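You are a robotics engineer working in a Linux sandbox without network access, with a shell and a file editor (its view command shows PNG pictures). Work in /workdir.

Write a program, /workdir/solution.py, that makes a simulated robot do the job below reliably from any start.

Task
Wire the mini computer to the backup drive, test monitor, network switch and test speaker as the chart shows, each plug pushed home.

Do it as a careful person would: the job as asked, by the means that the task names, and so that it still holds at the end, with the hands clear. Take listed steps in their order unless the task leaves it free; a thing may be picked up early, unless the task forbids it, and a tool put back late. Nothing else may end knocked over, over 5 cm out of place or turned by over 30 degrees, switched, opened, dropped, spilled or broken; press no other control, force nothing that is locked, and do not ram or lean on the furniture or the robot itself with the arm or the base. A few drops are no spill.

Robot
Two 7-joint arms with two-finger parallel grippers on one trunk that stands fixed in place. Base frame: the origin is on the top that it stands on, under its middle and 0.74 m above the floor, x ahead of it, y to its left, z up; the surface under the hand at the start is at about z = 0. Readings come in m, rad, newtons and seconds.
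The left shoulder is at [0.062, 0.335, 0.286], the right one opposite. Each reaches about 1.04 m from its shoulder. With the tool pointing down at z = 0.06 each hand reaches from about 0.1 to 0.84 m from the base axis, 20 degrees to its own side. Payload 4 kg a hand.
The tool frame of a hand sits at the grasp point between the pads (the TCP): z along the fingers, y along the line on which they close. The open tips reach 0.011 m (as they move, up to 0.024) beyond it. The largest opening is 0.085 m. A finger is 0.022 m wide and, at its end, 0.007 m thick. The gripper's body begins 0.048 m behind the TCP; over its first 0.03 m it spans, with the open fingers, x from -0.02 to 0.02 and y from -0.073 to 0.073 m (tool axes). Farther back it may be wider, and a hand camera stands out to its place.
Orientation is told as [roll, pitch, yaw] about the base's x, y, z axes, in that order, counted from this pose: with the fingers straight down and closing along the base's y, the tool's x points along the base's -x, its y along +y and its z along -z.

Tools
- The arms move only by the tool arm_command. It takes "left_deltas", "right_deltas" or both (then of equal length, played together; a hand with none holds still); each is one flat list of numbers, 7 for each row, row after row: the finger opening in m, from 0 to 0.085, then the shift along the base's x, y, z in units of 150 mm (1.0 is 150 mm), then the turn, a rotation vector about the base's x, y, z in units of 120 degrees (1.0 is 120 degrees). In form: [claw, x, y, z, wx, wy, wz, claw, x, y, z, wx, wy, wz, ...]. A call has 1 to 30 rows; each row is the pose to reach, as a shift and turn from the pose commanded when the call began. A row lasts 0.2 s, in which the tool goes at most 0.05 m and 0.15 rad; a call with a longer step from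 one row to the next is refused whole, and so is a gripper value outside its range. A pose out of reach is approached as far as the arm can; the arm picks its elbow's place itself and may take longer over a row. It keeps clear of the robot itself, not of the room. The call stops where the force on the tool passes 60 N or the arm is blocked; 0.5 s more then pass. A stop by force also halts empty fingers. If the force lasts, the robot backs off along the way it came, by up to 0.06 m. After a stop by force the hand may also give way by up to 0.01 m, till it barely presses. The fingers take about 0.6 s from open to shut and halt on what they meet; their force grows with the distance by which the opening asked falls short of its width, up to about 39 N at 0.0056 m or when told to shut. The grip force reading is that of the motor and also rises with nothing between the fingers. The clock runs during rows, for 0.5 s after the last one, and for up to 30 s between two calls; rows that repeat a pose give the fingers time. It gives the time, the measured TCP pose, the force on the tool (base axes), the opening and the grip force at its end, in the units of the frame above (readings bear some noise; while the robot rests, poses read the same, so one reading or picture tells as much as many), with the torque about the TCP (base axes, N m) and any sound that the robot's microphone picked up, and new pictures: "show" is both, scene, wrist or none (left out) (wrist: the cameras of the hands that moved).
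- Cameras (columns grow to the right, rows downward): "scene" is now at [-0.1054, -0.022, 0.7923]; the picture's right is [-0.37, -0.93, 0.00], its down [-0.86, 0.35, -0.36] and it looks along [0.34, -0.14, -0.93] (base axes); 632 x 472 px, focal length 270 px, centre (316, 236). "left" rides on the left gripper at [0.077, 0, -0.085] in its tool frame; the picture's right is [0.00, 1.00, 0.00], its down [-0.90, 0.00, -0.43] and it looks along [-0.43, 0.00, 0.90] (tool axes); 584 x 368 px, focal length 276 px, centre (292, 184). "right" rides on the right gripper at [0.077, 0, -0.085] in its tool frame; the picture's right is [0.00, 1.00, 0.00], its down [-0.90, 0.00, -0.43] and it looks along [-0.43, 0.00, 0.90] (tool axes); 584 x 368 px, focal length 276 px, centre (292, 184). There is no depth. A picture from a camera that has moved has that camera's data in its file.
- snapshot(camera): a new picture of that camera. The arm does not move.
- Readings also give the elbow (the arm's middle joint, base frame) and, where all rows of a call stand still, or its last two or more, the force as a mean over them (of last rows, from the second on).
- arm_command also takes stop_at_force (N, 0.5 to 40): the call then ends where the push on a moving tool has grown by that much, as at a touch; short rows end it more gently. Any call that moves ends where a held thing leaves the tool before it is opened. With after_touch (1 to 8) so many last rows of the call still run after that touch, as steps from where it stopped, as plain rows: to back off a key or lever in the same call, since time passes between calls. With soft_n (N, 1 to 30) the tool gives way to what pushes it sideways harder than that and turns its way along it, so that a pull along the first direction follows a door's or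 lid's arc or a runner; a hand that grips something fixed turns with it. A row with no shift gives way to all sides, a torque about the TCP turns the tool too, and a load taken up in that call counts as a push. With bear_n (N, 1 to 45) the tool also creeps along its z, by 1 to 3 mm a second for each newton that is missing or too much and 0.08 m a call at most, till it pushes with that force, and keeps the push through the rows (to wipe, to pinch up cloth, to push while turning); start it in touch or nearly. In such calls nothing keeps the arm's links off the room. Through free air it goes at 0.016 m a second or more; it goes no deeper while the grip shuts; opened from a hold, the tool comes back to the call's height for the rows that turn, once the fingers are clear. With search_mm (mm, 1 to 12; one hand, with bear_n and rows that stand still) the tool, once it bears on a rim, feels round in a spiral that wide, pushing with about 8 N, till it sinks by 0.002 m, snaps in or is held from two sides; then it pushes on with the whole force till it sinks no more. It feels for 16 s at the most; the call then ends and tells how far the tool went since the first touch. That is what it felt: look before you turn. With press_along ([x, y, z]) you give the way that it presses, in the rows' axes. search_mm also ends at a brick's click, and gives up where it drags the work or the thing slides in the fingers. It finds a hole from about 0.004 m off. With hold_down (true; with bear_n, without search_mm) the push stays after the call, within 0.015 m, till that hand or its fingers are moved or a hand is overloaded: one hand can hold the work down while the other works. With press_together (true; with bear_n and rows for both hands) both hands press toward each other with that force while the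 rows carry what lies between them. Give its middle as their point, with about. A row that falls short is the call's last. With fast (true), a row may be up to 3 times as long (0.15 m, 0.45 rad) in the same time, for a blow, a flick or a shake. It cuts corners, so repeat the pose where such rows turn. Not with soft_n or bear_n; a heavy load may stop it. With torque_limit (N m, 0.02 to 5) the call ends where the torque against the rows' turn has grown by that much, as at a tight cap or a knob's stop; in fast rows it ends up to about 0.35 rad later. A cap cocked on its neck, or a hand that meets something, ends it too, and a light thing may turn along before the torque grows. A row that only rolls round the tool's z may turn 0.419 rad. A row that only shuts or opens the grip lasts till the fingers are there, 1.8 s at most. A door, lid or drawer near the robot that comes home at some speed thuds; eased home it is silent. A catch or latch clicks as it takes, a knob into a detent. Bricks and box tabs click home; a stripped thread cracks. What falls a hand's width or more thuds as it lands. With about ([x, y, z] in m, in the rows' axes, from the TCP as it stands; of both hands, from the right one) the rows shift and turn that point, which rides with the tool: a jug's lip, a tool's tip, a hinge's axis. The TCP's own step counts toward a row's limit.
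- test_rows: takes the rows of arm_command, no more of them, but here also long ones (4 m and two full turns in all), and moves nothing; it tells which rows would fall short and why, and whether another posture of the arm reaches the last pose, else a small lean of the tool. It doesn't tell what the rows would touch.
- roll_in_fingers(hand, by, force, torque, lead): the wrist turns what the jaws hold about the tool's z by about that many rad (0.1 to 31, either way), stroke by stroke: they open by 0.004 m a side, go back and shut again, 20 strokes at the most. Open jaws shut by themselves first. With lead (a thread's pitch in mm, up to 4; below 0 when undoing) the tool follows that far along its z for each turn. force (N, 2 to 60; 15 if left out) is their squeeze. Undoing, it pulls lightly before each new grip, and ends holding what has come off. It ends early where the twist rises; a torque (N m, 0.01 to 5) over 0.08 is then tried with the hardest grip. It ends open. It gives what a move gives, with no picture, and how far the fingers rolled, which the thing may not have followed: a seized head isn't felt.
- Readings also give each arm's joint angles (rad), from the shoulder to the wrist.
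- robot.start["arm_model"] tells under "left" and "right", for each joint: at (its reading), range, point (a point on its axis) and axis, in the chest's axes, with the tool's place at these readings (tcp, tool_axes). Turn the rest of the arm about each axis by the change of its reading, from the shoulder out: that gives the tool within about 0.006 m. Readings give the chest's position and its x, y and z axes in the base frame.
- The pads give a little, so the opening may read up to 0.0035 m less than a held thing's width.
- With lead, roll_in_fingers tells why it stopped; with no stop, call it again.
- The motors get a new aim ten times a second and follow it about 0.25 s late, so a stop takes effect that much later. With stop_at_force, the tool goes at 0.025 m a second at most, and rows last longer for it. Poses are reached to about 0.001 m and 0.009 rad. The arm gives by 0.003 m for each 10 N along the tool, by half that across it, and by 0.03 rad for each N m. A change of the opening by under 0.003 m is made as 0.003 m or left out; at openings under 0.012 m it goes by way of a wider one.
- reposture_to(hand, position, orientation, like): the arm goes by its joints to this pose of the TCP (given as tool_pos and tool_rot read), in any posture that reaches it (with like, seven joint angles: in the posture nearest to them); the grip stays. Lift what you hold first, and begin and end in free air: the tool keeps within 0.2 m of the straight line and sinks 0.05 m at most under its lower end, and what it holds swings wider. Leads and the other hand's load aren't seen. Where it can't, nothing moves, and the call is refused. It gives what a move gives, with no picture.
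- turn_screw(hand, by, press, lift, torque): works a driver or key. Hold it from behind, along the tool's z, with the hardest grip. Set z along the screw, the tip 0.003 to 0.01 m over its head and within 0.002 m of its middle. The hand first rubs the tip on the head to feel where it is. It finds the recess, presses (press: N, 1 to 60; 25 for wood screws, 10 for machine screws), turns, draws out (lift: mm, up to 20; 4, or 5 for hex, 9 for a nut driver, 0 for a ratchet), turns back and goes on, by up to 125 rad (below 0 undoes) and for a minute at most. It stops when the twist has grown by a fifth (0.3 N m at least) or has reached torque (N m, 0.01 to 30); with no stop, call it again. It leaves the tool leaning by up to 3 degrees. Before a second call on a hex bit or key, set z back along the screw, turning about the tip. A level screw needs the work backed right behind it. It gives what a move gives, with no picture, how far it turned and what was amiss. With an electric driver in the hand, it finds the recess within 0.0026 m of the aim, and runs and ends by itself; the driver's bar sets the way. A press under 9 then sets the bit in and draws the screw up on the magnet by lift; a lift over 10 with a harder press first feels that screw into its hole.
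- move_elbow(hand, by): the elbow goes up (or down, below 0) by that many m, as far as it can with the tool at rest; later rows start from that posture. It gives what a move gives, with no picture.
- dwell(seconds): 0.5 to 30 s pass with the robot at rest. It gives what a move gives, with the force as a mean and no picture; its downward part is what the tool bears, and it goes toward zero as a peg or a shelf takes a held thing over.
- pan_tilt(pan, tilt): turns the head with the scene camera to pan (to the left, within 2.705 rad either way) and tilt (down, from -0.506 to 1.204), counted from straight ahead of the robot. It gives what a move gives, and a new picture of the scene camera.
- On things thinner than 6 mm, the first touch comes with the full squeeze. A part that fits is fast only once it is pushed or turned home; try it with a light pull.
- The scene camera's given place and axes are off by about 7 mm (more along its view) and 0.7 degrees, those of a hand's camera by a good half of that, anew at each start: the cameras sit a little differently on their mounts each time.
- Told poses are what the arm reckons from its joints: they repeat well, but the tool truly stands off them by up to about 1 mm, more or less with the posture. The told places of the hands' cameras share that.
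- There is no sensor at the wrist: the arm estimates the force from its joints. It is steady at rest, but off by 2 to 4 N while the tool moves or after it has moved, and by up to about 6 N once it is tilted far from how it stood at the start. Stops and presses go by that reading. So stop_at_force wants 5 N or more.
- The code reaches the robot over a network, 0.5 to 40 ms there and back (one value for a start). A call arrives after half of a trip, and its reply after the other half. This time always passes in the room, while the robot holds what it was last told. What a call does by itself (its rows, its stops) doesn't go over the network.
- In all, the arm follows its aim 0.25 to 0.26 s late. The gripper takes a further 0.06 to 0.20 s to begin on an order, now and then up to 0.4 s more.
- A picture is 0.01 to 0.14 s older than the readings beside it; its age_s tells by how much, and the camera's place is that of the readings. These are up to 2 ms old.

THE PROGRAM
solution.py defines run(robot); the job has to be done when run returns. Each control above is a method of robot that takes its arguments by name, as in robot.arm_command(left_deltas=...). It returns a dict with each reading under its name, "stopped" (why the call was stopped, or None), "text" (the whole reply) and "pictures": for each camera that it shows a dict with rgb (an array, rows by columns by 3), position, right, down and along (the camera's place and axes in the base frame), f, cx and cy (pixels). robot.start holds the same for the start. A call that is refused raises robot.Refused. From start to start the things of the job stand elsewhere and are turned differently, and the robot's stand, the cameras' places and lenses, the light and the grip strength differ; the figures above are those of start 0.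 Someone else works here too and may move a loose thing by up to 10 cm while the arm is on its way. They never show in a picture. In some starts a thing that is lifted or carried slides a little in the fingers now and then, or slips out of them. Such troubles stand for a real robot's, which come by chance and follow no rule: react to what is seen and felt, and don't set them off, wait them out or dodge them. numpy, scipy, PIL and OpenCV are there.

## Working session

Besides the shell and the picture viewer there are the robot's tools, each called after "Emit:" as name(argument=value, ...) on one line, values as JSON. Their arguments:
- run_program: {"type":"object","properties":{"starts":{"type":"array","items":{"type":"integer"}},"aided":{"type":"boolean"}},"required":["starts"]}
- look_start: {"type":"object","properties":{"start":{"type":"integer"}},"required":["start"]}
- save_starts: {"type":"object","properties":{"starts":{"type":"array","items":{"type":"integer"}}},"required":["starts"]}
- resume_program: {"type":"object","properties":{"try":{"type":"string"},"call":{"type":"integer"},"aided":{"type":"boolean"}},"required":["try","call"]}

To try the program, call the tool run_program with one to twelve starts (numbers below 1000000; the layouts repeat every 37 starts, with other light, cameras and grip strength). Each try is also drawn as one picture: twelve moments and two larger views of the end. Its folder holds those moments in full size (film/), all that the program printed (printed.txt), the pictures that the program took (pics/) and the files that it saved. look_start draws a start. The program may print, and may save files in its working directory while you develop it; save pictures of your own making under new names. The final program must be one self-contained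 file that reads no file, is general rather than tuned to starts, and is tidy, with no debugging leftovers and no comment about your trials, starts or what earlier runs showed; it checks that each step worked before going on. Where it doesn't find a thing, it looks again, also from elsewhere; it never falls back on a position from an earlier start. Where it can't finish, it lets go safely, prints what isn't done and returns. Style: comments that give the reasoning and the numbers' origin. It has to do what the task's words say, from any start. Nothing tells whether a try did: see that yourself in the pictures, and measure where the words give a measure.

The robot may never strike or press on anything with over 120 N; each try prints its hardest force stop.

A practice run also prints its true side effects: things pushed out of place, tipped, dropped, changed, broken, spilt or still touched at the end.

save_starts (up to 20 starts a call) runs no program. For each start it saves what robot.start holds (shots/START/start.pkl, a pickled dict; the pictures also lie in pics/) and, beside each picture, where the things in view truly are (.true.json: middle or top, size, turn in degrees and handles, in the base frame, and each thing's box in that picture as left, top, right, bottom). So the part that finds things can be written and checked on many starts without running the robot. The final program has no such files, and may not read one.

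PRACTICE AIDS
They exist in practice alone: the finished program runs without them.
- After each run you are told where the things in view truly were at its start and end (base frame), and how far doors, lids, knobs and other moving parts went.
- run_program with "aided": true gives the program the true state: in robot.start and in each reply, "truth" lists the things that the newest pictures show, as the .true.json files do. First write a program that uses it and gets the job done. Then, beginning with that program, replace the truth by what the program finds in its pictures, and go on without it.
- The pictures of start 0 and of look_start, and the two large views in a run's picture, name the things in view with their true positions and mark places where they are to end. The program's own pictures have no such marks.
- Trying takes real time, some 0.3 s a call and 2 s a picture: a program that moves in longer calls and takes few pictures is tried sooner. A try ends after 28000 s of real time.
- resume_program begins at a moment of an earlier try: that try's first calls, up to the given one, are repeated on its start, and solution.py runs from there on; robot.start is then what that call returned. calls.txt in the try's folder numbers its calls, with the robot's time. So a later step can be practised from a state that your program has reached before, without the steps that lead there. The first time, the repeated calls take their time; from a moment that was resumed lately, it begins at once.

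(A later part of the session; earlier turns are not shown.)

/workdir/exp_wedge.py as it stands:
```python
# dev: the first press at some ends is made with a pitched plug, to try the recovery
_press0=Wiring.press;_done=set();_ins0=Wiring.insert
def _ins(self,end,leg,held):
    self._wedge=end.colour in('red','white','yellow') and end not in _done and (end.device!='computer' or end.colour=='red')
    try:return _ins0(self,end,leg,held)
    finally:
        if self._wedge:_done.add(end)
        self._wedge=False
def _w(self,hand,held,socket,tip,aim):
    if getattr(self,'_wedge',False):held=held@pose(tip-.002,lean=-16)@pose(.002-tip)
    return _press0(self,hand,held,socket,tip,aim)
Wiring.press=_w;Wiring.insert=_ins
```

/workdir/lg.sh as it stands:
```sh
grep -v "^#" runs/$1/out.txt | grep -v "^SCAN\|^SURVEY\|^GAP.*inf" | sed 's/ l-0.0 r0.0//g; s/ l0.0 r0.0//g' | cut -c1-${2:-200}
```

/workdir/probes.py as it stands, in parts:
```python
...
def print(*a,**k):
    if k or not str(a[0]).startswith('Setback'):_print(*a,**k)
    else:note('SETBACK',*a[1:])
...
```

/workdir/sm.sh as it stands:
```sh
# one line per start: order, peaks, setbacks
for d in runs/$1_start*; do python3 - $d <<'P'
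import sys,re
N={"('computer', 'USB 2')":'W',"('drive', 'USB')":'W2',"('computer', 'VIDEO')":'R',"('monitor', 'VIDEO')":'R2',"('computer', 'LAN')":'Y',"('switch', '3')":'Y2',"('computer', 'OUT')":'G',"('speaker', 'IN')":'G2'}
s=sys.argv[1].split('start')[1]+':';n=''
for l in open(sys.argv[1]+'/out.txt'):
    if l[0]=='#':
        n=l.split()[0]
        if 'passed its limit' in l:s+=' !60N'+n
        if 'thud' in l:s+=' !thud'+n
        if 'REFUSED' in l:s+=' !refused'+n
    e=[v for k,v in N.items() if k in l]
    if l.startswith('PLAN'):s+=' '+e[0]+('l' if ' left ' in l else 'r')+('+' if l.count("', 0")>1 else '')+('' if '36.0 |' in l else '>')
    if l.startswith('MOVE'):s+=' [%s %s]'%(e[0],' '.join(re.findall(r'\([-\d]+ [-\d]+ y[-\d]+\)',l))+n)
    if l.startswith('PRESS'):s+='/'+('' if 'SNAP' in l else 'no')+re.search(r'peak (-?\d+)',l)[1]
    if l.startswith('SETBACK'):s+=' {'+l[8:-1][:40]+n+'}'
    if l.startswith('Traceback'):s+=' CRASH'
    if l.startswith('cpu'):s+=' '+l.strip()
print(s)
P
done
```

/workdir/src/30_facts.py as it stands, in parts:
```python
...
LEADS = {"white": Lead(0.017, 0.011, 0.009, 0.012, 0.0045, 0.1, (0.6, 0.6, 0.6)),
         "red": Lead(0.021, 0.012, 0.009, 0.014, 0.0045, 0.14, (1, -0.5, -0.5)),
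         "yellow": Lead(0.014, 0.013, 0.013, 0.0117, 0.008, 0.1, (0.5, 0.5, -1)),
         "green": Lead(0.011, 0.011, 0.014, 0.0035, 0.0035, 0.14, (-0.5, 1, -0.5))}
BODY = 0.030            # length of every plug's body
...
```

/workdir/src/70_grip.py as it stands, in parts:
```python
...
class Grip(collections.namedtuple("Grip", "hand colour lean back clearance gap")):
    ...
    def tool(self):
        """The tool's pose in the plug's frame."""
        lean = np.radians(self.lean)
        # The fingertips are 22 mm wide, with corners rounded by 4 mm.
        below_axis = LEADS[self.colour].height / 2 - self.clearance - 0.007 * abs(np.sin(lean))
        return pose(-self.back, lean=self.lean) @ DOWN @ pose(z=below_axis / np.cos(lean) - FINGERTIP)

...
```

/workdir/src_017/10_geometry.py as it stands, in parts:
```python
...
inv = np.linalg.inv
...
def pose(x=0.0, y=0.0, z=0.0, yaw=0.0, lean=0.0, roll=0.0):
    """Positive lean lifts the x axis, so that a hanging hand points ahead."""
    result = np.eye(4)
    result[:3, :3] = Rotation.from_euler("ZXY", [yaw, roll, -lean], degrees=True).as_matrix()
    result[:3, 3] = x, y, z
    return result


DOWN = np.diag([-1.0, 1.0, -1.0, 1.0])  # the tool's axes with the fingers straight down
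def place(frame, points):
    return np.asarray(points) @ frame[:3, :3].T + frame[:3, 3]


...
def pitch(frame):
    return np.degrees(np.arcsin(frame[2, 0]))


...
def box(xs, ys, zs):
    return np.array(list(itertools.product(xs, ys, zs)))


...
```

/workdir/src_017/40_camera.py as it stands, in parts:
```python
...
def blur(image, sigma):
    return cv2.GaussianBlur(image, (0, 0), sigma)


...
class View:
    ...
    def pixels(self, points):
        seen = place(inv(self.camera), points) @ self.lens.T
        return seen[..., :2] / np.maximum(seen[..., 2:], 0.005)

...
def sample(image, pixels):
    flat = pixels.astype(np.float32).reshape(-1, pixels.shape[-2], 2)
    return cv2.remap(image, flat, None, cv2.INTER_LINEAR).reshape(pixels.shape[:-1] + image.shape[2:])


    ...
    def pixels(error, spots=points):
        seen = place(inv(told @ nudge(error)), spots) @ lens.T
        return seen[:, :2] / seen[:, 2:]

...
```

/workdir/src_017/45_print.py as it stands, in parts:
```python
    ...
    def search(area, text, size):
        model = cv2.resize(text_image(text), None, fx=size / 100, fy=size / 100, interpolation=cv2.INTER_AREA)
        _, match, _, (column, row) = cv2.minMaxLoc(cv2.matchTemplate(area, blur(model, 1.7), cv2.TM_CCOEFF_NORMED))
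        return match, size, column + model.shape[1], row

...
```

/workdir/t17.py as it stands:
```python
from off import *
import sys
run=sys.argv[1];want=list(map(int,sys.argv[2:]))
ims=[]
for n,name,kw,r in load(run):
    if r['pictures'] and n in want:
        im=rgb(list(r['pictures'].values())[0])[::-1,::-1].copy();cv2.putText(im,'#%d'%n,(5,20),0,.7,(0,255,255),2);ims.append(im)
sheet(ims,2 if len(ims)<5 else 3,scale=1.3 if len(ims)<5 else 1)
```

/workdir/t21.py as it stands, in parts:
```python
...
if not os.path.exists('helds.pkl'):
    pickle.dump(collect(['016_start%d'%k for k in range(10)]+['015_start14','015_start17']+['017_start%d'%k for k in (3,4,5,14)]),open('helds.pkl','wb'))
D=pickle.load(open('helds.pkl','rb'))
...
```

Emit:
run_program(starts=[7,8], aided=true)

```text
start 7: the program ran to its end; ended at 2540 s after 1154 calls; force stops 0; side effects: none; picture: runs/018_start7/film.png
truly, at the start (base frame, m): white usb lead middle [0.23, 0.14, 0.003]; white plug middle [0.289, 0.068, 0.006], turned -99.0 degrees; white plug middle [0.31, 0.187, 0.006], turned -101.0 degrees; red video lead middle [0.229, 0.174, 0.003]; red plug middle [0.33, 0.01, 0.006], turned -95.0 degrees; red plug middle [0.35, 0.322, 0.006], turned -94.0 degrees; yellow network lead middle [0.208, -0.11, 0.005]; yellow plug middle [0.299, -0.06, 0.007], turned -103.0 degrees; yellow plug middle [0.263, -0.195, 0.007], turned -104.0 degrees; green audio lead middle [0.201, -0.191, 0.003]; green plug middle [0.315, -0.024, 0.006], turned -89.0 degrees; green plug middle [0.314, -0.36, 0.006], turned -90.0 degrees; backup drive middle [0.458, 0.181, 0.055], turned -90.0 degrees; test speaker middle [0.445, -0.352, 0.075], turned -94.0 degrees; test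 monitor middle [0.458, 0.334, 0.101], turned -90.0 degrees; network switch middle [0.44, -0.209, 0.031], turned -89.0 degrees
truly, at the end (base frame, m): white usb lead middle [0.327, 0.117, 0.02]; white plug middle [0.388, 0.054, 0.036], turned -91.0 degrees; white plug middle [0.355, 0.111, 0.006], turned -177.0 degrees; red video lead middle [0.283, 0.174, 0.016]; red plug middle [0.388, 0.014, 0.036], turned -90.0 degrees; red plug middle [0.388, 0.335, 0.036], turned -90.0 degrees; yellow network lead middle [0.314, -0.16, 0.028]; yellow plug middle [0.39, -0.096, 0.036], turned -91.0 degrees; yellow plug middle [0.39, -0.226, 0.036], turned -90.0 degrees; green audio lead middle [0.278, -0.191, 0.013]; green plug middle [0.391, -0.026, 0.036], turned -90.0 degrees; green plug middle [0.391, -0.353, 0.036], turned -90.0 degrees; test monitor middle [0.459, 0.335, 0.101], turned -90.0 degrees; backup drive middle [0.459, 0.181, 0.055], turned -90.0 degrees; security module middle [0.232, -0.709, 0.019], turned -90.0 degrees; coin cell middle [0.28, -0.759, 0.014], turned -90.0 degrees
Not done: drive USB

start 8: the program ran to its end; ended at 1762 s after 876 calls; force stops 0; side effects: none; picture: runs/018_start8/film.png
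truly, at the start (base frame, m): white usb lead middle [0.254, 0.148, 0.003]; white plug middle [0.31, 0.074, 0.006], turned -103.0 degrees; white plug middle [0.337, 0.191, 0.006], turned -103.0 degrees; red video lead middle [0.218, 0.184, 0.003]; red plug middle [0.327, 0.028, 0.006], turned -90.0 degrees; red plug middle [0.327, 0.341, 0.006], turned -90.0 degrees; yellow network lead middle [0.239, -0.184, 0.003]; yellow plug middle [0.304, -0.104, 0.007], turned -82.0 degrees; yellow plug middle [0.322, -0.243, 0.007], turned -82.0 degrees; green audio lead middle [0.187, -0.182, 0.003]; green plug middle [0.304, -0.018, 0.006], turned -92.0 degrees; green plug middle [0.293, -0.354, 0.006], turned -92.0 degrees; test speaker middle [0.458, -0.343, 0.075], turned -92.0 degrees; network switch middle [0.458, -0.213, 0.031], turned -90.0 degrees; backup drive middle [0.448, 0.176, 0.055], turned -89.0 degrees; mini computer middle [0.436, -0.004, 0.032], turned -96.0 degrees
truly, at the end (base frame, m): white usb lead middle [0.317, 0.112, 0.03]; white plug middle [0.388, 0.058, 0.036], turned -89.0 degrees; white plug middle [0.388, 0.176, 0.036], turned -90.0 degrees; red video lead middle [0.282, 0.177, 0.016]; red plug middle [0.388, 0.018, 0.036], turned -90.0 degrees; red plug middle [0.388, 0.337, 0.036], turned -90.0 degrees; yellow network lead middle [0.315, -0.159, 0.027]; yellow plug middle [0.39, -0.092, 0.036], turned -90.0 degrees; yellow plug middle [0.39, -0.229, 0.036], turned -90.0 degrees; green audio lead middle [0.276, -0.182, 0.014]; green plug middle [0.391, -0.022, 0.036], turned -90.0 degrees; green plug middle [0.391, -0.344, 0.036], turned -90.0 degrees; test monitor middle [0.459, 0.337, 0.101], turned -90.0 degrees; backup drive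 middle [0.459, 0.176, 0.055], turned -90.0 degrees; security module middle [0.232, -0.709, 0.019], turned -90.0 degrees; coin cell middle [0.28, -0.759, 0.014], turned -90.0 degrees
All plugs are home.
```

```bash
cd /workdir && sh sm.sh 018 | cut -c1-1500; sh lg.sh 018_start7 210 | grep -n "" | sed -n '1,200p' | grep -A40 "PLAN ('drive'" | head -60
```

```text
7: Wr/19 W2l/no50 W2l/no36 [W2 (392 181 y0) (375 181 y30)#230] Rl/no52 Rr {the plug has slid in the fingers#349} Rr+ {the fingers did not shut on the plug alo#375} R2r/no30 R2l/no22 [R2 (391 334 y-0) (350 334 y0)#478] [W2 (381 177 y5) (375 121 y0)#503] [W2 (396 138 y-21) (375 121 y0)#526] [W2 (395 128 y-25) (375 121 y0)#550] Yr/17 Y2l+/no41 Y2l/no37 Y2l/21 Gl/32 G2l {the left arm was stopped on its way#818} G2l/19 W2r {the plug has slid in the fingers#897} W2r {the plug has slid in the fingers#917} W2r+ {the fingers did not shut on the plug alo#941} Rr+ {the fingers did not shut on the plug alo#959} Rr+ {the fingers did not shut on the plug alo#977} [R (389 13 y-2) (300 14 y0)#985] Rr> R2r/24 [W2 (388 107 y-40) (350 141 y-60)#1063] W2r> [W2 #1086] {no arm can take the plug there#1086} [W2 #1094] {no arm can take the plug there#1094} Rr+/21 cpu 267
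8: Wl/19 W2l/no40/no52 W2l/no28 [W2 (391 177 y-0) (350 197 y-30)#221] Rl/no40/no20/no51 Rr {the plug has slid in the fingers#361} Yr/13 Gr/17 [W2 (357 187 y-8) (350 217 y30)#443] Rl+/22 R2r/no31 R2l/no23 [R2 (390 337 y-0) (350 337 y0)#583] Y2l+/no41 Y2l/no35 Y2l/18 G2l+/16 W2l/21 R2r/16 cpu 100
8:PLAN ('drive', 'USB') left ((5, 0.02, 0.001, 0.007), '(332 192 y27)', '(399.8 181.3 36.0 | y-0.2)', 0) cpu 36
9:HELD (0.2 0.0 -0.3 | y-0.0 l-0.1 r0.0) true (-0.9 0.1 0.5 | y0.1 l0.0 r-0.2)
10:CARRIED true (-0.4 -0.4 0.7 | y0.1 l3.1 r0.2)
11:SHIFT 0.3 PITCH 2.5
12:PRESS [0.  0.7] NO peak 50 [ 7.9  0.2 -8.3] [-50.  -7.   3.] -8.5:1 -7.2:3 -6.9:5 -6.7:9 -6.7:13 -6.5:15 -6.4:19 -6.5:21 -6.4:24 -6.3:28 -6.4:31 -5.6:33 -5.5:35 -5.0:36 -4.2:40 -3.2:40 -2.2:42 -1.3:43 0.0:42 1.
13:GAP ('drive', 'USB') 8.75 true (-9.7 -0.7 -3.6 | y4.0 l25.0 r0.0)
14:PLAN ('drive', 'USB') left ((5, 0.02, -0.003, 0.007), '(391 181 y0)', '(400.2 181.4 36.0 | y0.0)', 0) cpu 39
15:HELD (-0.6 0.0 0.2 | y-0.0 l0.1 r0.0) true (-1.0 -0.8 -3.4 | y-1.0 l26.0 r0.0)
16:PRESS [0 0] NO peak 36 [ 0.5 -0.1 -4.7] [-3. -0.  1.] -8.2:3 -8.2:7 -8.2:11 -8.1:13 -8.1:14 -8.1:19 -7.3:20 -7.0:22 -6.3:23 -5.1:23 -5.0:25 -3.9:27 -2.4:28 -1.9:31 -0.8:33 -0.4:33 0.0:34 0.4:34 0.7:35 0.8:35 1.
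17:GAP ('drive', 'USB') 8.50 true (-9.0 -0.5 -3.9 | y4.0 l29.0 r0.0)
18:MOVE ('drive', 'USB') 0.7 left (10, 0.02, -0.003, 0.007) (392 181 y0) (375 181 y30)
19:HELD (-0.2 0.0 -0.4 | y-0.0 l-0.2 r0.0) true (-0.5 -1.2 -4.7 | y-2.8 l30.0 r-0.0)
20:PLAN ('computer', 'VIDEO') left ((5, 0.02, 0.001, 0.007), '(342 9 y-5)', '(400.5 14.0 36.0 | y-0.1)', 0) cpu 48
21:HELD (-0.7 0.0 -0.3 | y-0.0 l0.1 r0.0) true (-1.7 -0.4 -0.0 | y-0.4)
22:CARRIED true (-0.9 -0.3 0.0 | y0.2 l0.1 r0.2)
23:SHIFT -0.5 PITCH 0.0
24:PRESS [0.  0.7] NO peak 52 [ 5.9 -0.  -8.4] [-52.  -1.   2.] -9.0:1 -8.0:4 -7.3:7 -6.9:10 -6.8:13 -6.7:18 -6.8:21 -6.7:24 -6.7:28 -6.6:32 -6.6:35 -6.6:38 -5.6:40 -5.3:42 -4.4:43 -2.9:43 -0.2:42 1.9:41 5.5:38 5.
25:PLAN ('computer', 'VIDEO') right ((30, 0.025, 0.001, 0.007), '(386 13 y1)', '(400.6 14.1 36.0 | y0.1)', 0) cpu 59
26:HELD (0.0 0.0 -1.3 | y-0.0 l-0.1 r0.0) true (2.9 0.2 0.2 | y0.7 l1.0 r-0.1)
27:CARRIED true (3.1 -0.1 0.3 | y0.7 l1.1 r-0.1)
28:SHIFT 8.5 PITCH 5.0
29:SETBACK the plug has slid in the fingers
30:PLAN ('computer', 'VIDEO') right ((40, 0.024, 0.001, 0.0035), '(389 13 y2)', '(350.0 94.3 6.0 | y-0.0)', 0) ((5, 0.02, 0.001, 0.007), '(350 94 y0)', '(399.4 14.3 36.0 | y-0.1)', 0) cpu 77
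31:SETBACK the fingers did not shut on the plug alone
32:PLAN ('monitor', 'VIDEO') right ((15, 0.02, 0.001, 0.007), '(359 323 y0)', '(399.6 334.1 36.0 | y0.3)', 0) cpu 81
33:HELD (0.2 0.0 -0.4 | y-0.0 l-0.2 r0.0) true (-1.1 -0.4 0.0 | y0.4)
34:CARRIED true (-0.6 0.2 0.5 | y-0.1 l0.2 r0.1)
35:SHIFT 0.8 PITCH 2.5
36:PRESS [0.  0.7] NO peak 30 [-5.2 -0.6 -2.1] [-1.  0. -1.] -8.1:-1 -7.4:1 -6.5:4 -6.1:6 -5.6:8 -5.3:10 -5.3:12 -5.2:13 -5.2:15 -5.2:18 -5.2:19 -5.1:22 -5.1:24 -5.3:24 -5.2:27 -5.2:29 -5.1:30 -5.1:30 -5.1:30 -5.2
37:GAP ('monitor', 'VIDEO') 8.75 true (-7.5 0.3 -2.1 | y0.1 l16.0 r0.0)
38:PLAN ('monitor', 'VIDEO') left ((5, 0.02, -0.003, 0.007), '(391 335 y-0)', '(399.6 334.7 36.0 | y-0.1)', 0) cpu 85
39:HELD (0.6 0.0 -0.5 | y-0.0 l-0.1 r0.0) true (1.2 -0.2 -2.1 | y-0.8 l16.0 r-0.1)
40:PRESS [0 0] NO peak 22 [-8.3 -0.1  0.1] [-22.   0.   3.] -8.8:4 -8.7:7 -8.6:11 -8.5:14 -8.5:17 -8.4:18 -8.3:22
41:GAP ('monitor', 'VIDEO') 8.75 true (-7.4 0.5 -2.3 | y0.1 l15.0 r0.0)
42:MOVE ('monitor', 'VIDEO') 11.7 left (0, 0.015, -0.003, 0.0035) (391 334 y-0) (350 334 y0)
43:HELD (0.3 0.0 0.4 | y-0.0 l0.3 r0.0) true (1.3 -0.4 -2.3 | y0.2 l15.0 r-0.1)
44:MOVE ('drive', 'USB') 0.7 left (10, 0.015, 0.001, 0.007) (381 177 y5) (375 121 y0)
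45:HELD (-0.0 0.0 -0.0 | y-0.0) true (0.1 -0.2 0.5 | y0.7 l0.0 r0.2)
46:MOVE ('drive', 'USB') 2.2 right (30, 0.024, 0.001, 0.007) (396 138 y-21) (375 121 y0)
47:HELD (0.2 0.0 -1.3 | y-0.0 l-0.2 r0.0) true (0.9 -0.5 0.5 | y-0.2 l0.0 r-0.1)
48:MOVE ('drive', 'USB') 1.9 right (30, 0.024, 0.001, 0.007) (395 128 y-25) (375 121 y0)
49:HELD (-0.2 0.0 -1.4 | y-0.0 l-0.2 r0.0) true (-0.5 -0.1 0.5 | y-0.6 l0.0 r-0.1)
50:PLAN ('computer', 'LAN') right ((5, 0.02, 0.001, 0.007), '(308 -62 y-13)', '(399.7 -95.5 36.0 | y0.1)', 0) cpu 106
51:HELD (-0.0 0.0 0.2 | y-0.0 l-0.1 r0.0) true (-0.0 -0.0 0.5 | y0.4)
52:CARRIED true (-0.3 -0.4 0.3 | y-0.2 l0.2 r-0.2)
53:SHIFT -0.5 PITCH 0.0
54:PRESS [0.  0.7] SNAP peak 17 [ 0.8 -0.1  0.2] [-17.  -0.   3.] -12.5:0 -10.4:1 -9.8:3 -9.0:5 -7.3:4 -5.8:7 -5.1:8 -4.8:10 -3.9:13 -1.7:12 0.5:12 0.8:17
--
88:PLAN ('drive', 'USB') right ((30, 0.025, 0.001, 0.007), '(394 128 y-26)', '(399.4 181.1 36.0 | y0.1)', 0) cpu 127
89:HELD (0.2 0.0 -1.3 | y-0.0 l-0.3 r0.0) true (-0.7 0.2 0.5 | y-0.3 l0.0 r-0.1)
90:CARRIED true (-0.6 0.3 -0.2 | y-0.1 l-0.0 r0.1)
91:SHIFT 4.8 PITCH -18.5
92:SETBACK the plug has slid in the fingers
93:PLAN ('drive', 'USB') right ((30, 0.025, 0.001, 0.007), '(395 128 y-26)', '(399.3 181.2 36.0 | y0.1)', 0) cpu 130
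94:HELD (0.1 0.0 -1.2 | y-0.0) true (-0.4 -0.9 0.5 | y-0.9 l-0.0 r-0.0)
95:CARRIED true (-0.1 -0.2 0.3 | y-0.1 l-0.1 r-0.0)
96:SHIFT 4.8 PITCH -19.0
97:SETBACK the plug has slid in the fingers
98:PLAN ('drive', 'USB') right ((40, 0.024, 0.001, 0.0035), '(396 127 y-27)', '(375.0 121.1 5.5 | y-0.0)', 0) ((15, 0.02, 0.001, 0.007), '(375 121 y0)', '(399.0 181.1 36.0 | y0.1)', 0) cpu 133
99:HELD (0.2 0.0 -1.6 | y-0.0) true (-0.4 -0.9 0.5 | y-2.5 l0.0 r-0.1)
```

```bash
cd /workdir; grep -n "PIC" runs/018_start7/out.txt | awk '{print $1}' | sed 's/.*#//' | tr '\n' ' ' | cut -c1-900; echo; sed -n '/^#930 /,/^#944 /p' runs/018_start7/out.txt | cut -c1-150 | tail -12;  sh lg.sh 018_start7 170 | tail -22
```

```text
4 5 10 11 16 20 25 29 32 36 43 47 51 55 59 64 68 72 76 80 84 88 92 110 114 118 122 129 134 138 142 176 180 184 188 222 226 230 234 246 250 254 258 262 266 296 300 304 308 312 316 320 325 329 333 337 341 345 353 357 361 365 369 379 383 387 391 398 403 408 412 439 443 447 452 469 473 478 483 495 499 503 507 518 522 526 531 542 546 550 554 565 569 573 577 581 585 604 608 613 617 624 628 632 639 642 672 676 680 684 716 720 724 728 748 752 756 760 764 768 793 797 804 808 812 816 822 826 830 834 858 862 867 872 876 881 885 889 893 901 905 909 913 921 925 929 936 945 949 953 963 967 971 981 985 989 1000 1005 1010 1014 1037 1041 1045 1050 1054 1059 1063 1067 1078 1082 1086 1090 1094 1098 1102 1106 1113 1116 1135 1139 1143 1148 1152 

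#935 arm r t1945 (335.2 121.5 25.9 | y0.2 l40.2 r0.1) F [-0.3  0.1  0.1] o20.9 q [1.4 0.9 0.1 1.8 1.2 0.7 0.7] ey-0.00 
#936 arm r t1946 (349.3 122.2 31.3 | y-0.1 l15.3 r0.1) F [-4.2 -2.4  8.4] o21.2 q [ 0.9  0.8 -0.3  1.7  0.8  0.7  1.4] ey-0.08 PIC
SHIFT 9.0 PITCH 23.0
#937 arm r t1948 (355.9 123.6 31.3 | y0.1 l15.1 r0.2) F [-6.1 -1.   8.2] o21.2 q [ 0.9  0.8 -0.3  1.6  0.8  0.7  1.4] ey-0.08 
#938 arm r t1949 (358.3 121.3 35.1 | y0.0 l14.7 r-0.1) F [-0.3  0.   0.7] o0.0 q [ 0.9  0.8 -0.3  1.6  0.8  0.7  1.4] ey-0.09  stopped in row 1 (right
#939 arm r t1950 (357.7 121.1 50.5 | y0.1 l14.8 r0.0) F [-0.4  0.4  0.2] o0.0 q [ 0.9  0.8 -0.4  1.6  0.8  0.8  1.4] ey-0.10 
#940 arm r t1952 (357.7 121.1 50.1 | y0.1 l14.8 r-0.1) F [-0.3  0.4  0.1] o0.0 q [ 0.9  0.8 -0.4  1.6  0.8  0.8  1.4] ey-0.10 
#941 arm r t1953 (356.6 121.2 50.9 | y0.1 l14.8 r-0.1) F [-1.   0.2 -0.1] o24.8 q [ 0.9  0.8 -0.4  1.6  0.8  0.8  1.4] ey-0.10 
SETBACK the fingers did not shut on the plug alone
#942 arm r t1955 (345.5 39.7 270.5 | y0.2 l14.9 r0.1) F [-0.7  0.  -0.2] o24.8 q [ 0.7  0.4 -0.6  1.6  0.5  1.1  1.8] ey-0.24 
#943 rep r t1957 (330.3 -50.1 270.0 | y0.3 l19.9 r0.1) F [-1.1 -0.1 -1.1] o24.8 q [ 1.   0.1 -0.   1.9  0.4  0.9  1.9] ey-0.30 
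#944 arm r t1958 (335.3 -7.7 159.6 | y0.1 l19.9 r-0.1) F [ 0.2 -0.3  0.7] o85.1 q [ 1.1  0.4 -0.   2.   0.5  0.7  1.6] ey-0.20 
MOVE ('drive', 'USB') 4.2 right (10, 0.057999999999999996, 0.001, 0.005) (388 107 y-40) (350 141 y-60)
PLAN ('drive', 'USB') right ((10, 0.057999999999999996, 0.001, 0.005), '(388 107 y-40)', '(350.0 141.0 5.5 | y-60.0)', 0) cpu 198
HELD (-0.1 0.0 0.2 | y-0.0) true (0.3 -0.2 0.5 | y-0.3)
MOVE ('drive', 'USB') inf
SETBACK no arm can take the plug there
MOVE ('drive', 'USB') inf
SETBACK no arm can take the plug there
PLAN ('computer', 'VIDEO') right ((10, 0.015, 0.001, 0.007), '(308 8 y-11)', '(325.0 -5.6 6.0 | y-0.0)', 0) ((5, 0.02, 0.001, 0.007), '(325 -6 y0)', '(399.2 14.4 36.0 | y
HELD (0.2 0.0 -0.3 | y-0.0 l0.1 r0.0) true (-0.2 -0.4 -0.0 | y0.3 l0.0 r-0.0)
SHIFT 1.0 PITCH -2.5
HELD (0.2 0.0 -0.7 | y-0.0 l0.1 r0.0) true (1.5 -0.0 -0.0 | y1.0)
CARRIED true (1.4 0.2 0.0 | y-0.0)
SHIFT 2.0 PITCH 0.0
PRESS [0.  0.7] SNAP peak 21 [ 0.6 -0.  -0.2] [-21.  -2.   1.] -9.1:0 -8.2:2 -7.2:5 -6.8:7 -6.5:8 -6.3:12 -5.1:13 -4.8:17 -3.9:18 -3.9:20 0.5:16 0.6:21
GAP ('computer', 'USB 2') 0.75 true (-1.1 -0.6 0.2 | y-1.0 l1.0 r0.0)
GAP ('computer', 'VIDEO') -0.25 true (-1.1 -0.4 0.0 | y-0.0)
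GAP ('computer', 'LAN') -0.25 true (-1.2 -0.5 0.0 | y-1.0)
GAP ('computer', 'OUT') -0.25 true (-0.6 -0.4 0.1 | y-0.0 l1.0 r0.0)
GAP ('monitor', 'VIDEO') -0.75 true (-0.7 0.7 0.0 | y0.3)
GAP ('switch', '3') -0.75 true (-2.3 0.1 0.3 | y0.2 l2.0 r0.0)
GAP ('speaker', 'IN') -1.75 true (-2.1 -0.4 0.0 | y0.2)
cpu 267
```

```bash
cd /workdir && python3 t17.py 018_start7 345 881 889 893 936 1086
```

```text
(no output)
```

View /workdir/v/a.png

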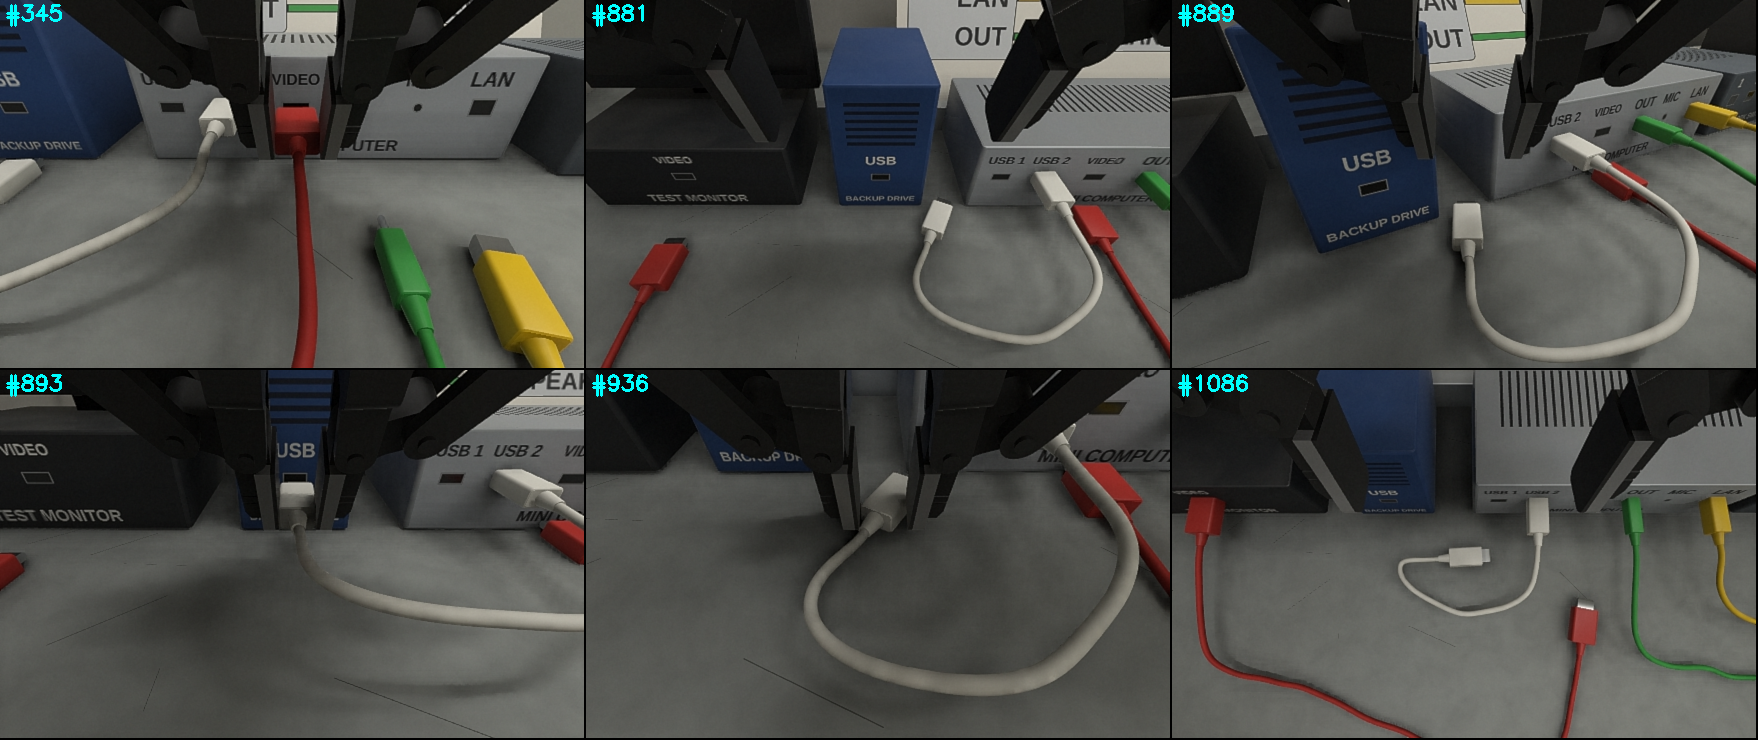

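```bash
cd /workdir && python3 - <<'E'
import glob,re,numpy as np
R=[]
for f in sorted(glob.glob('runs/01[5678]_start*/out.txt')):
    for l in open(f):
        if l.startswith('PRESS'):
            b=[np.array(x.split(),float) for x in re.findall(r'\[([^\]]*)\]',l)]
            R.append(('SNAP' in l,f[5:16],*(b[1][1:]-b[0]),b[1][0],int(re.search(r'peak (-?\d+)',l)[1])))
S=np.array([r[2:] for r in R if r[0]]);print(len(S),np.percentile(S,[0,2,50,98,100],axis=0).round(1))
for r in R:
    if not r[0] and r[4]>-7:print(r[1],np.round(r[2:],1))
E
sed -i "s/\['017_start%d'%k for k in (3,4,5,14)\]/['017_start%d'%k for k in (3,4,5,14)]+['018_start7','018_start8']/" t21.py; rm helds.pkl
cat > t22.py <<'E'
from t21 import *
def ev(fn):
    for c in LEADS:
        R=[]
        for d in D:
            if d['colour']!=c:continue
            v=d['view']
            try:s,l=fn(v,c,d['held'])
            except Setback:print('    none',d['run'],d['n']);continue
            P=v.tool@d['held']@pose(s);e=inv(P)@d['true']
            R.append((pitch(e),l-pitch(e),e[0,3]*1000,pitch(inv(d['held'])@DOWN)))
            if abs(R[-1][1])>4.5 or abs(R[-1][2])>3:print('    !',d['run'],d['n'],np.round(R[-1],1))
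        R=np.array(R);print(c,len(R),'med',np.median(R,0)[1:3].round(2),'sd',R.std(0)[1:3].round(2))
if __name__=='__main__':ev(slide_in_fingers)
E
python3 t22.py
```

```text
141 [[-2.  -3.7 -2.9 10. ]
 [-0.8 -1.5 -1.  12. ]
 [-0.1 -0.7  0.4 19. ]
 [ 0.6  0.2  3.  32.2]
 [ 1.   1.8  7.6 48. ]]
015_start14 [ 0.1 -0.9 -4.8  6. ]
015_start14 [-0.1 -0.2 -4.8  1. ]
015_start14 [ 0.2 -0.9 -4.1 10. ]
015_start14 [-0.2 -0.6 -5.  10. ]
015_start14 [ 0.3 -0.8 -4.4 16. ]
015_start14 [-0.5 -0.9 -5.1  4. ]
015_start14 [-0.2 -0.7 -4.6 10. ]
015_start14 [-0.4 -0.4 -4.8  5. ]
015_start14 [-0.   1.   8.4 47. ]
015_start17 [-0.3 -0.6 -4.2 14. ]
015_start17 [ 0.3 -0.8 -4.5 16. ]
015_start17 [ 0.  -0.8 -4.7 15. ]
015_start17 [ 0.2 -0.7 -4.4 19. ]
015_start17 [-0.  -0.5 -5.1  9. ]
015_start17 [-0.2  0.2 -4.3 16. ]
015_start17 [-0.6 -0.5 -4.6  8. ]
015_start17 [ 0.3 -2.8 -3.9  6. ]
016_start5/ [-11.3  -0.1  38.7  50. ]
017_start14 [-0.3 -6.7  6.4 50. ]
017_start4/ [-0.1 -2.3 -0.3 49. ]
018_start7/ [ 0.2 -9.   7.9 50. ]
018_start7/ [-0.1 -4.7  0.5 36. ]
018_start7/ [-0.  -9.1  5.9 52. ]
018_start7/ [-0.6 -2.8 -5.2 30. ]
018_start7/ [-0.3  0.7 -2.7 37. ]
018_start8/ [ 0.2 -2.7 -6.6 40. ]
018_start8/ [-0.9 -7.3  7.2 52. ]
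018_start8/ [-0.4 -3.1 -6.5 40. ]
018_start8/ [ 1.4 -9.8  6.2 51. ]
018_start8/ [ 0.2 -3.3 -4.1 31. ]
018_start8/ [-1.   0.4 -0.7 35. ]
    ! 017_start14 626 [ -0.  -15.5  -1.3   5.2]
    ! 018_start7 893 [ -0.  -18.5  -5.3  30.3]
    ! 018_start7 913 [ -0.1 -18.9  -4.8  30. ]
white 41 med [ 0.   -0.33] sd [4.68 1.36]
    ! 016_start0 236 [  0.1  -5.1   0.3 -10. ]
    ! 016_start3 332 [ 0.   3.5 -3.  14.8]
    ! 017_start5 199 [-0.   4.  -3.7 20. ]
    ! 017_start14 311 [ 19.2 -11.2   2.2  -0. ]
    ! 018_start7 345 [ 1.1  3.9 -5.4 30.1]
    ! 018_start8 357 [ 2.   3.5 -5.4 25. ]
red 42 med [ 0.03 -0.45] sd [2.73 1.51]
yellow 36 med [-0.14 -0.05] sd [0.75 0.7 ]
    ! 016_start2 391 [-0.   3.5 -3.4 20. ]
    ! 016_start4 390 [ 1.   3.5 -4.5 20.1]
    ! 015_start17 511 [ 0.9  4.1 -4.9 20.1]
    ! 017_start5 424 [ 0.1  2.9 -3.8 20. ]
    ! 018_start7 834 [ 0.   3.  -3.8 20.1]
green 37 med [ 0.33 -1.07] sd [1.97 1.55]
```

```bash
cd /workdir && cat > t23.py <<'E'
from t21 import *
def fit(view, colour, held,k=10,cap=9,zero=False,fo=0,ro=.0006,prior=45,lo=-24):
    lead = LEADS[colour]
    slope = np.gradient(np.log(blur(view.rgb, 0.7) + k), axis=0)*(1+(k-10)/70)
    tint, light = slope @ np.float32(lead.tint), slope.mean(2)
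    shifts, leans = np.arange(-0.02, 0.014, 0.00025), np.arange(-24, 24.1, 0.5)
    turns = [pose(-0.004, lean=lean) @ pose(0.004) for lean in leans]
    def along_edge(image, x, side, across):
        edge = box([x], np.multiply(across, lead.width), [side * lead.height / 2])
        points = np.array([place(turn, edge) for turn in turns])[:, None] + np.outer(shifts, [1, 0, 0])[:, None]
        strength = sample(image, view.pixels(place(view.tool @ held, points))).mean(2)
        return ndimage.gaussian_filter1d(np.clip(strength, 0, None), 2, axis=1)
    middle, beside = np.linspace(-0.3, 0.3, 7), [-0.42, -0.38, -0.34, 0.34, 0.38, 0.42]
    glint = 0.02 + cap*np.tanh((along_edge(-light, -BODY, 1, middle) + along_edge(light, -BODY - 0.0012, 1, middle))/cap)
    rear = 0.04 * (colour == "white") + along_edge(tint, -BODY + ro, -1, beside)
    match = np.cbrt(along_edge(-tint, fo, 1, middle) * glint * rear)
    likely = match / (1 + (leans[:, None] / prior) ** 2 + (shifts / 0.025) ** 2)
    row, column = np.unravel_index(likely.argmax(), match.shape)
    return shifts[column], leans[row], shifts[likely[48].argmax()],match[row,column]
def ev(**kw):
    print(kw);A=[]
    for d in D:
        v=d['view'];c=d['colour'];s,l,s0,m=fit(v,c,d['held'],**kw)
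        e=inv(v.tool@d['held'])@d['true']
        A.append((pitch(e),l-pitch(e),(s-e[0,3])*1000,(s0-e[0,3])*1000,pitch(inv(d['held'])@DOWN),m))
        if abs(A[-1][1])>5:print('    !',c,d['run'],d['n'],np.round(A[-1],1))
    A=np.array(A)
    for w in (A[:,4]<12,A[:,4]>12):
        w=w&(abs(A[:,0])<7);print('  n',w.sum(),'med',np.median(A[w],0)[1:4].round(1),'sd',A[w].std(0)[1:4].round(2),'s0 range',A[w,3].min().round(1),A[w,3].max().round(1),'m',A[w,5].min().round(3))
if __name__=='__main__':
    ev();ev(k=40,cap=.15);ev(k=100,cap=.15);ev(k=100,cap=.1,prior=35)
E
python3 t23.py
```

```text
{}
    ! red 016_start0 236 [  0.1  -5.1  -0.3   0.4 -10.    0.2]
    ! red 017_start14 311 [ 19.2 -11.2  -2.2  -2.7  -0.    0.1]
    ! white 017_start14 626 [ -0.  -15.5   1.3   0.3   5.2   0.1]
    ! white 018_start7 893 [ -0.  -18.5   5.3   1.3  30.3   0.6]
    ! white 018_start7 913 [ -0.1 -18.9   4.8   1.1  30.    0.6]
  n 113 med [-0.2  0.1  0.1] sd [1.75 0.82 0.97] s0 range -1.8 6.4 m 0.093
  n 39 med [2.8 1.6 0.3] sd [4.79 1.57 1.04] s0 range -2.4 2.6 m 0.13
{'k': 40, 'cap': 0.15}
    ! red 016_start0 236 [  0.1  -5.1  -0.3   0.4 -10.    0.1]
    ! red 017_start14 311 [ 19.2 -11.2  -2.2  -2.7  -0.    0.1]
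    ! white 017_start14 626 [ -0.  -16.    1.    0.3   5.2   0.1]
    ! white 018_start7 893 [ -0.  -18.    5.1   1.3  30.3   0.4]
    ! white 018_start7 913 [ -0.1 -17.9   4.6   1.1  30.    0.3]
  n 113 med [-0.2  0.1  0.1] sd [1.73 0.81 0.78] s0 range -1.8 2.6 m 0.081
  n 39 med [1.9 1.3 0.3] sd [4.46 1.53 1.03] s0 range -2.4 2.3 m 0.101
{'k': 100, 'cap': 0.15}
    ! red 016_start0 236 [  0.1  -5.1  -0.3   0.4 -10.    0.1]
    ! red 017_start14 311 [ 19.2 -10.2  -2.   -2.7  -0.    0.1]
    ! white 017_start14 626 [ -0.  -16.5   0.8   0.3   5.2   0.1]
    ! white 018_start7 893 [ -0.  -18.5   4.8   1.3  30.3   0.4]
    ! white 018_start7 913 [ -0.1 -18.4   4.3   0.8  30.    0.3]
  n 113 med [-0.2  0.1  0.1] sd [1.75 0.8  0.78] s0 range -1.8 2.6 m 0.07
  n 39 med [1.4 1.1 0.2] sd [4.46 1.43 1.04] s0 range -2.4 2.3 m 0.089
{'k': 100, 'cap': 0.1, 'prior': 35}
    ! red 017_start14 311 [ 19.2 -11.2  -2.2  -2.7  -0.    0.1]
    ! white 017_start14 626 [ -0.  -16.5   0.8   0.3   5.2   0.1]
    ! white 018_start7 893 [ -0.  -18.5   4.8   1.3  30.3   0.3]
    ! white 018_start7 913 [ -0.1 -17.9   4.6   1.1  30.    0.3]
  n 113 med [-0.2  0.1  0.1] sd [1.75 0.8  0.78] s0 range -1.9 2.6 m 0.069
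  n 39 med [1.4 0.9 0.2] sd [4.38 1.46 1.05] s0 range -2.4 2.3 m 0.088
```

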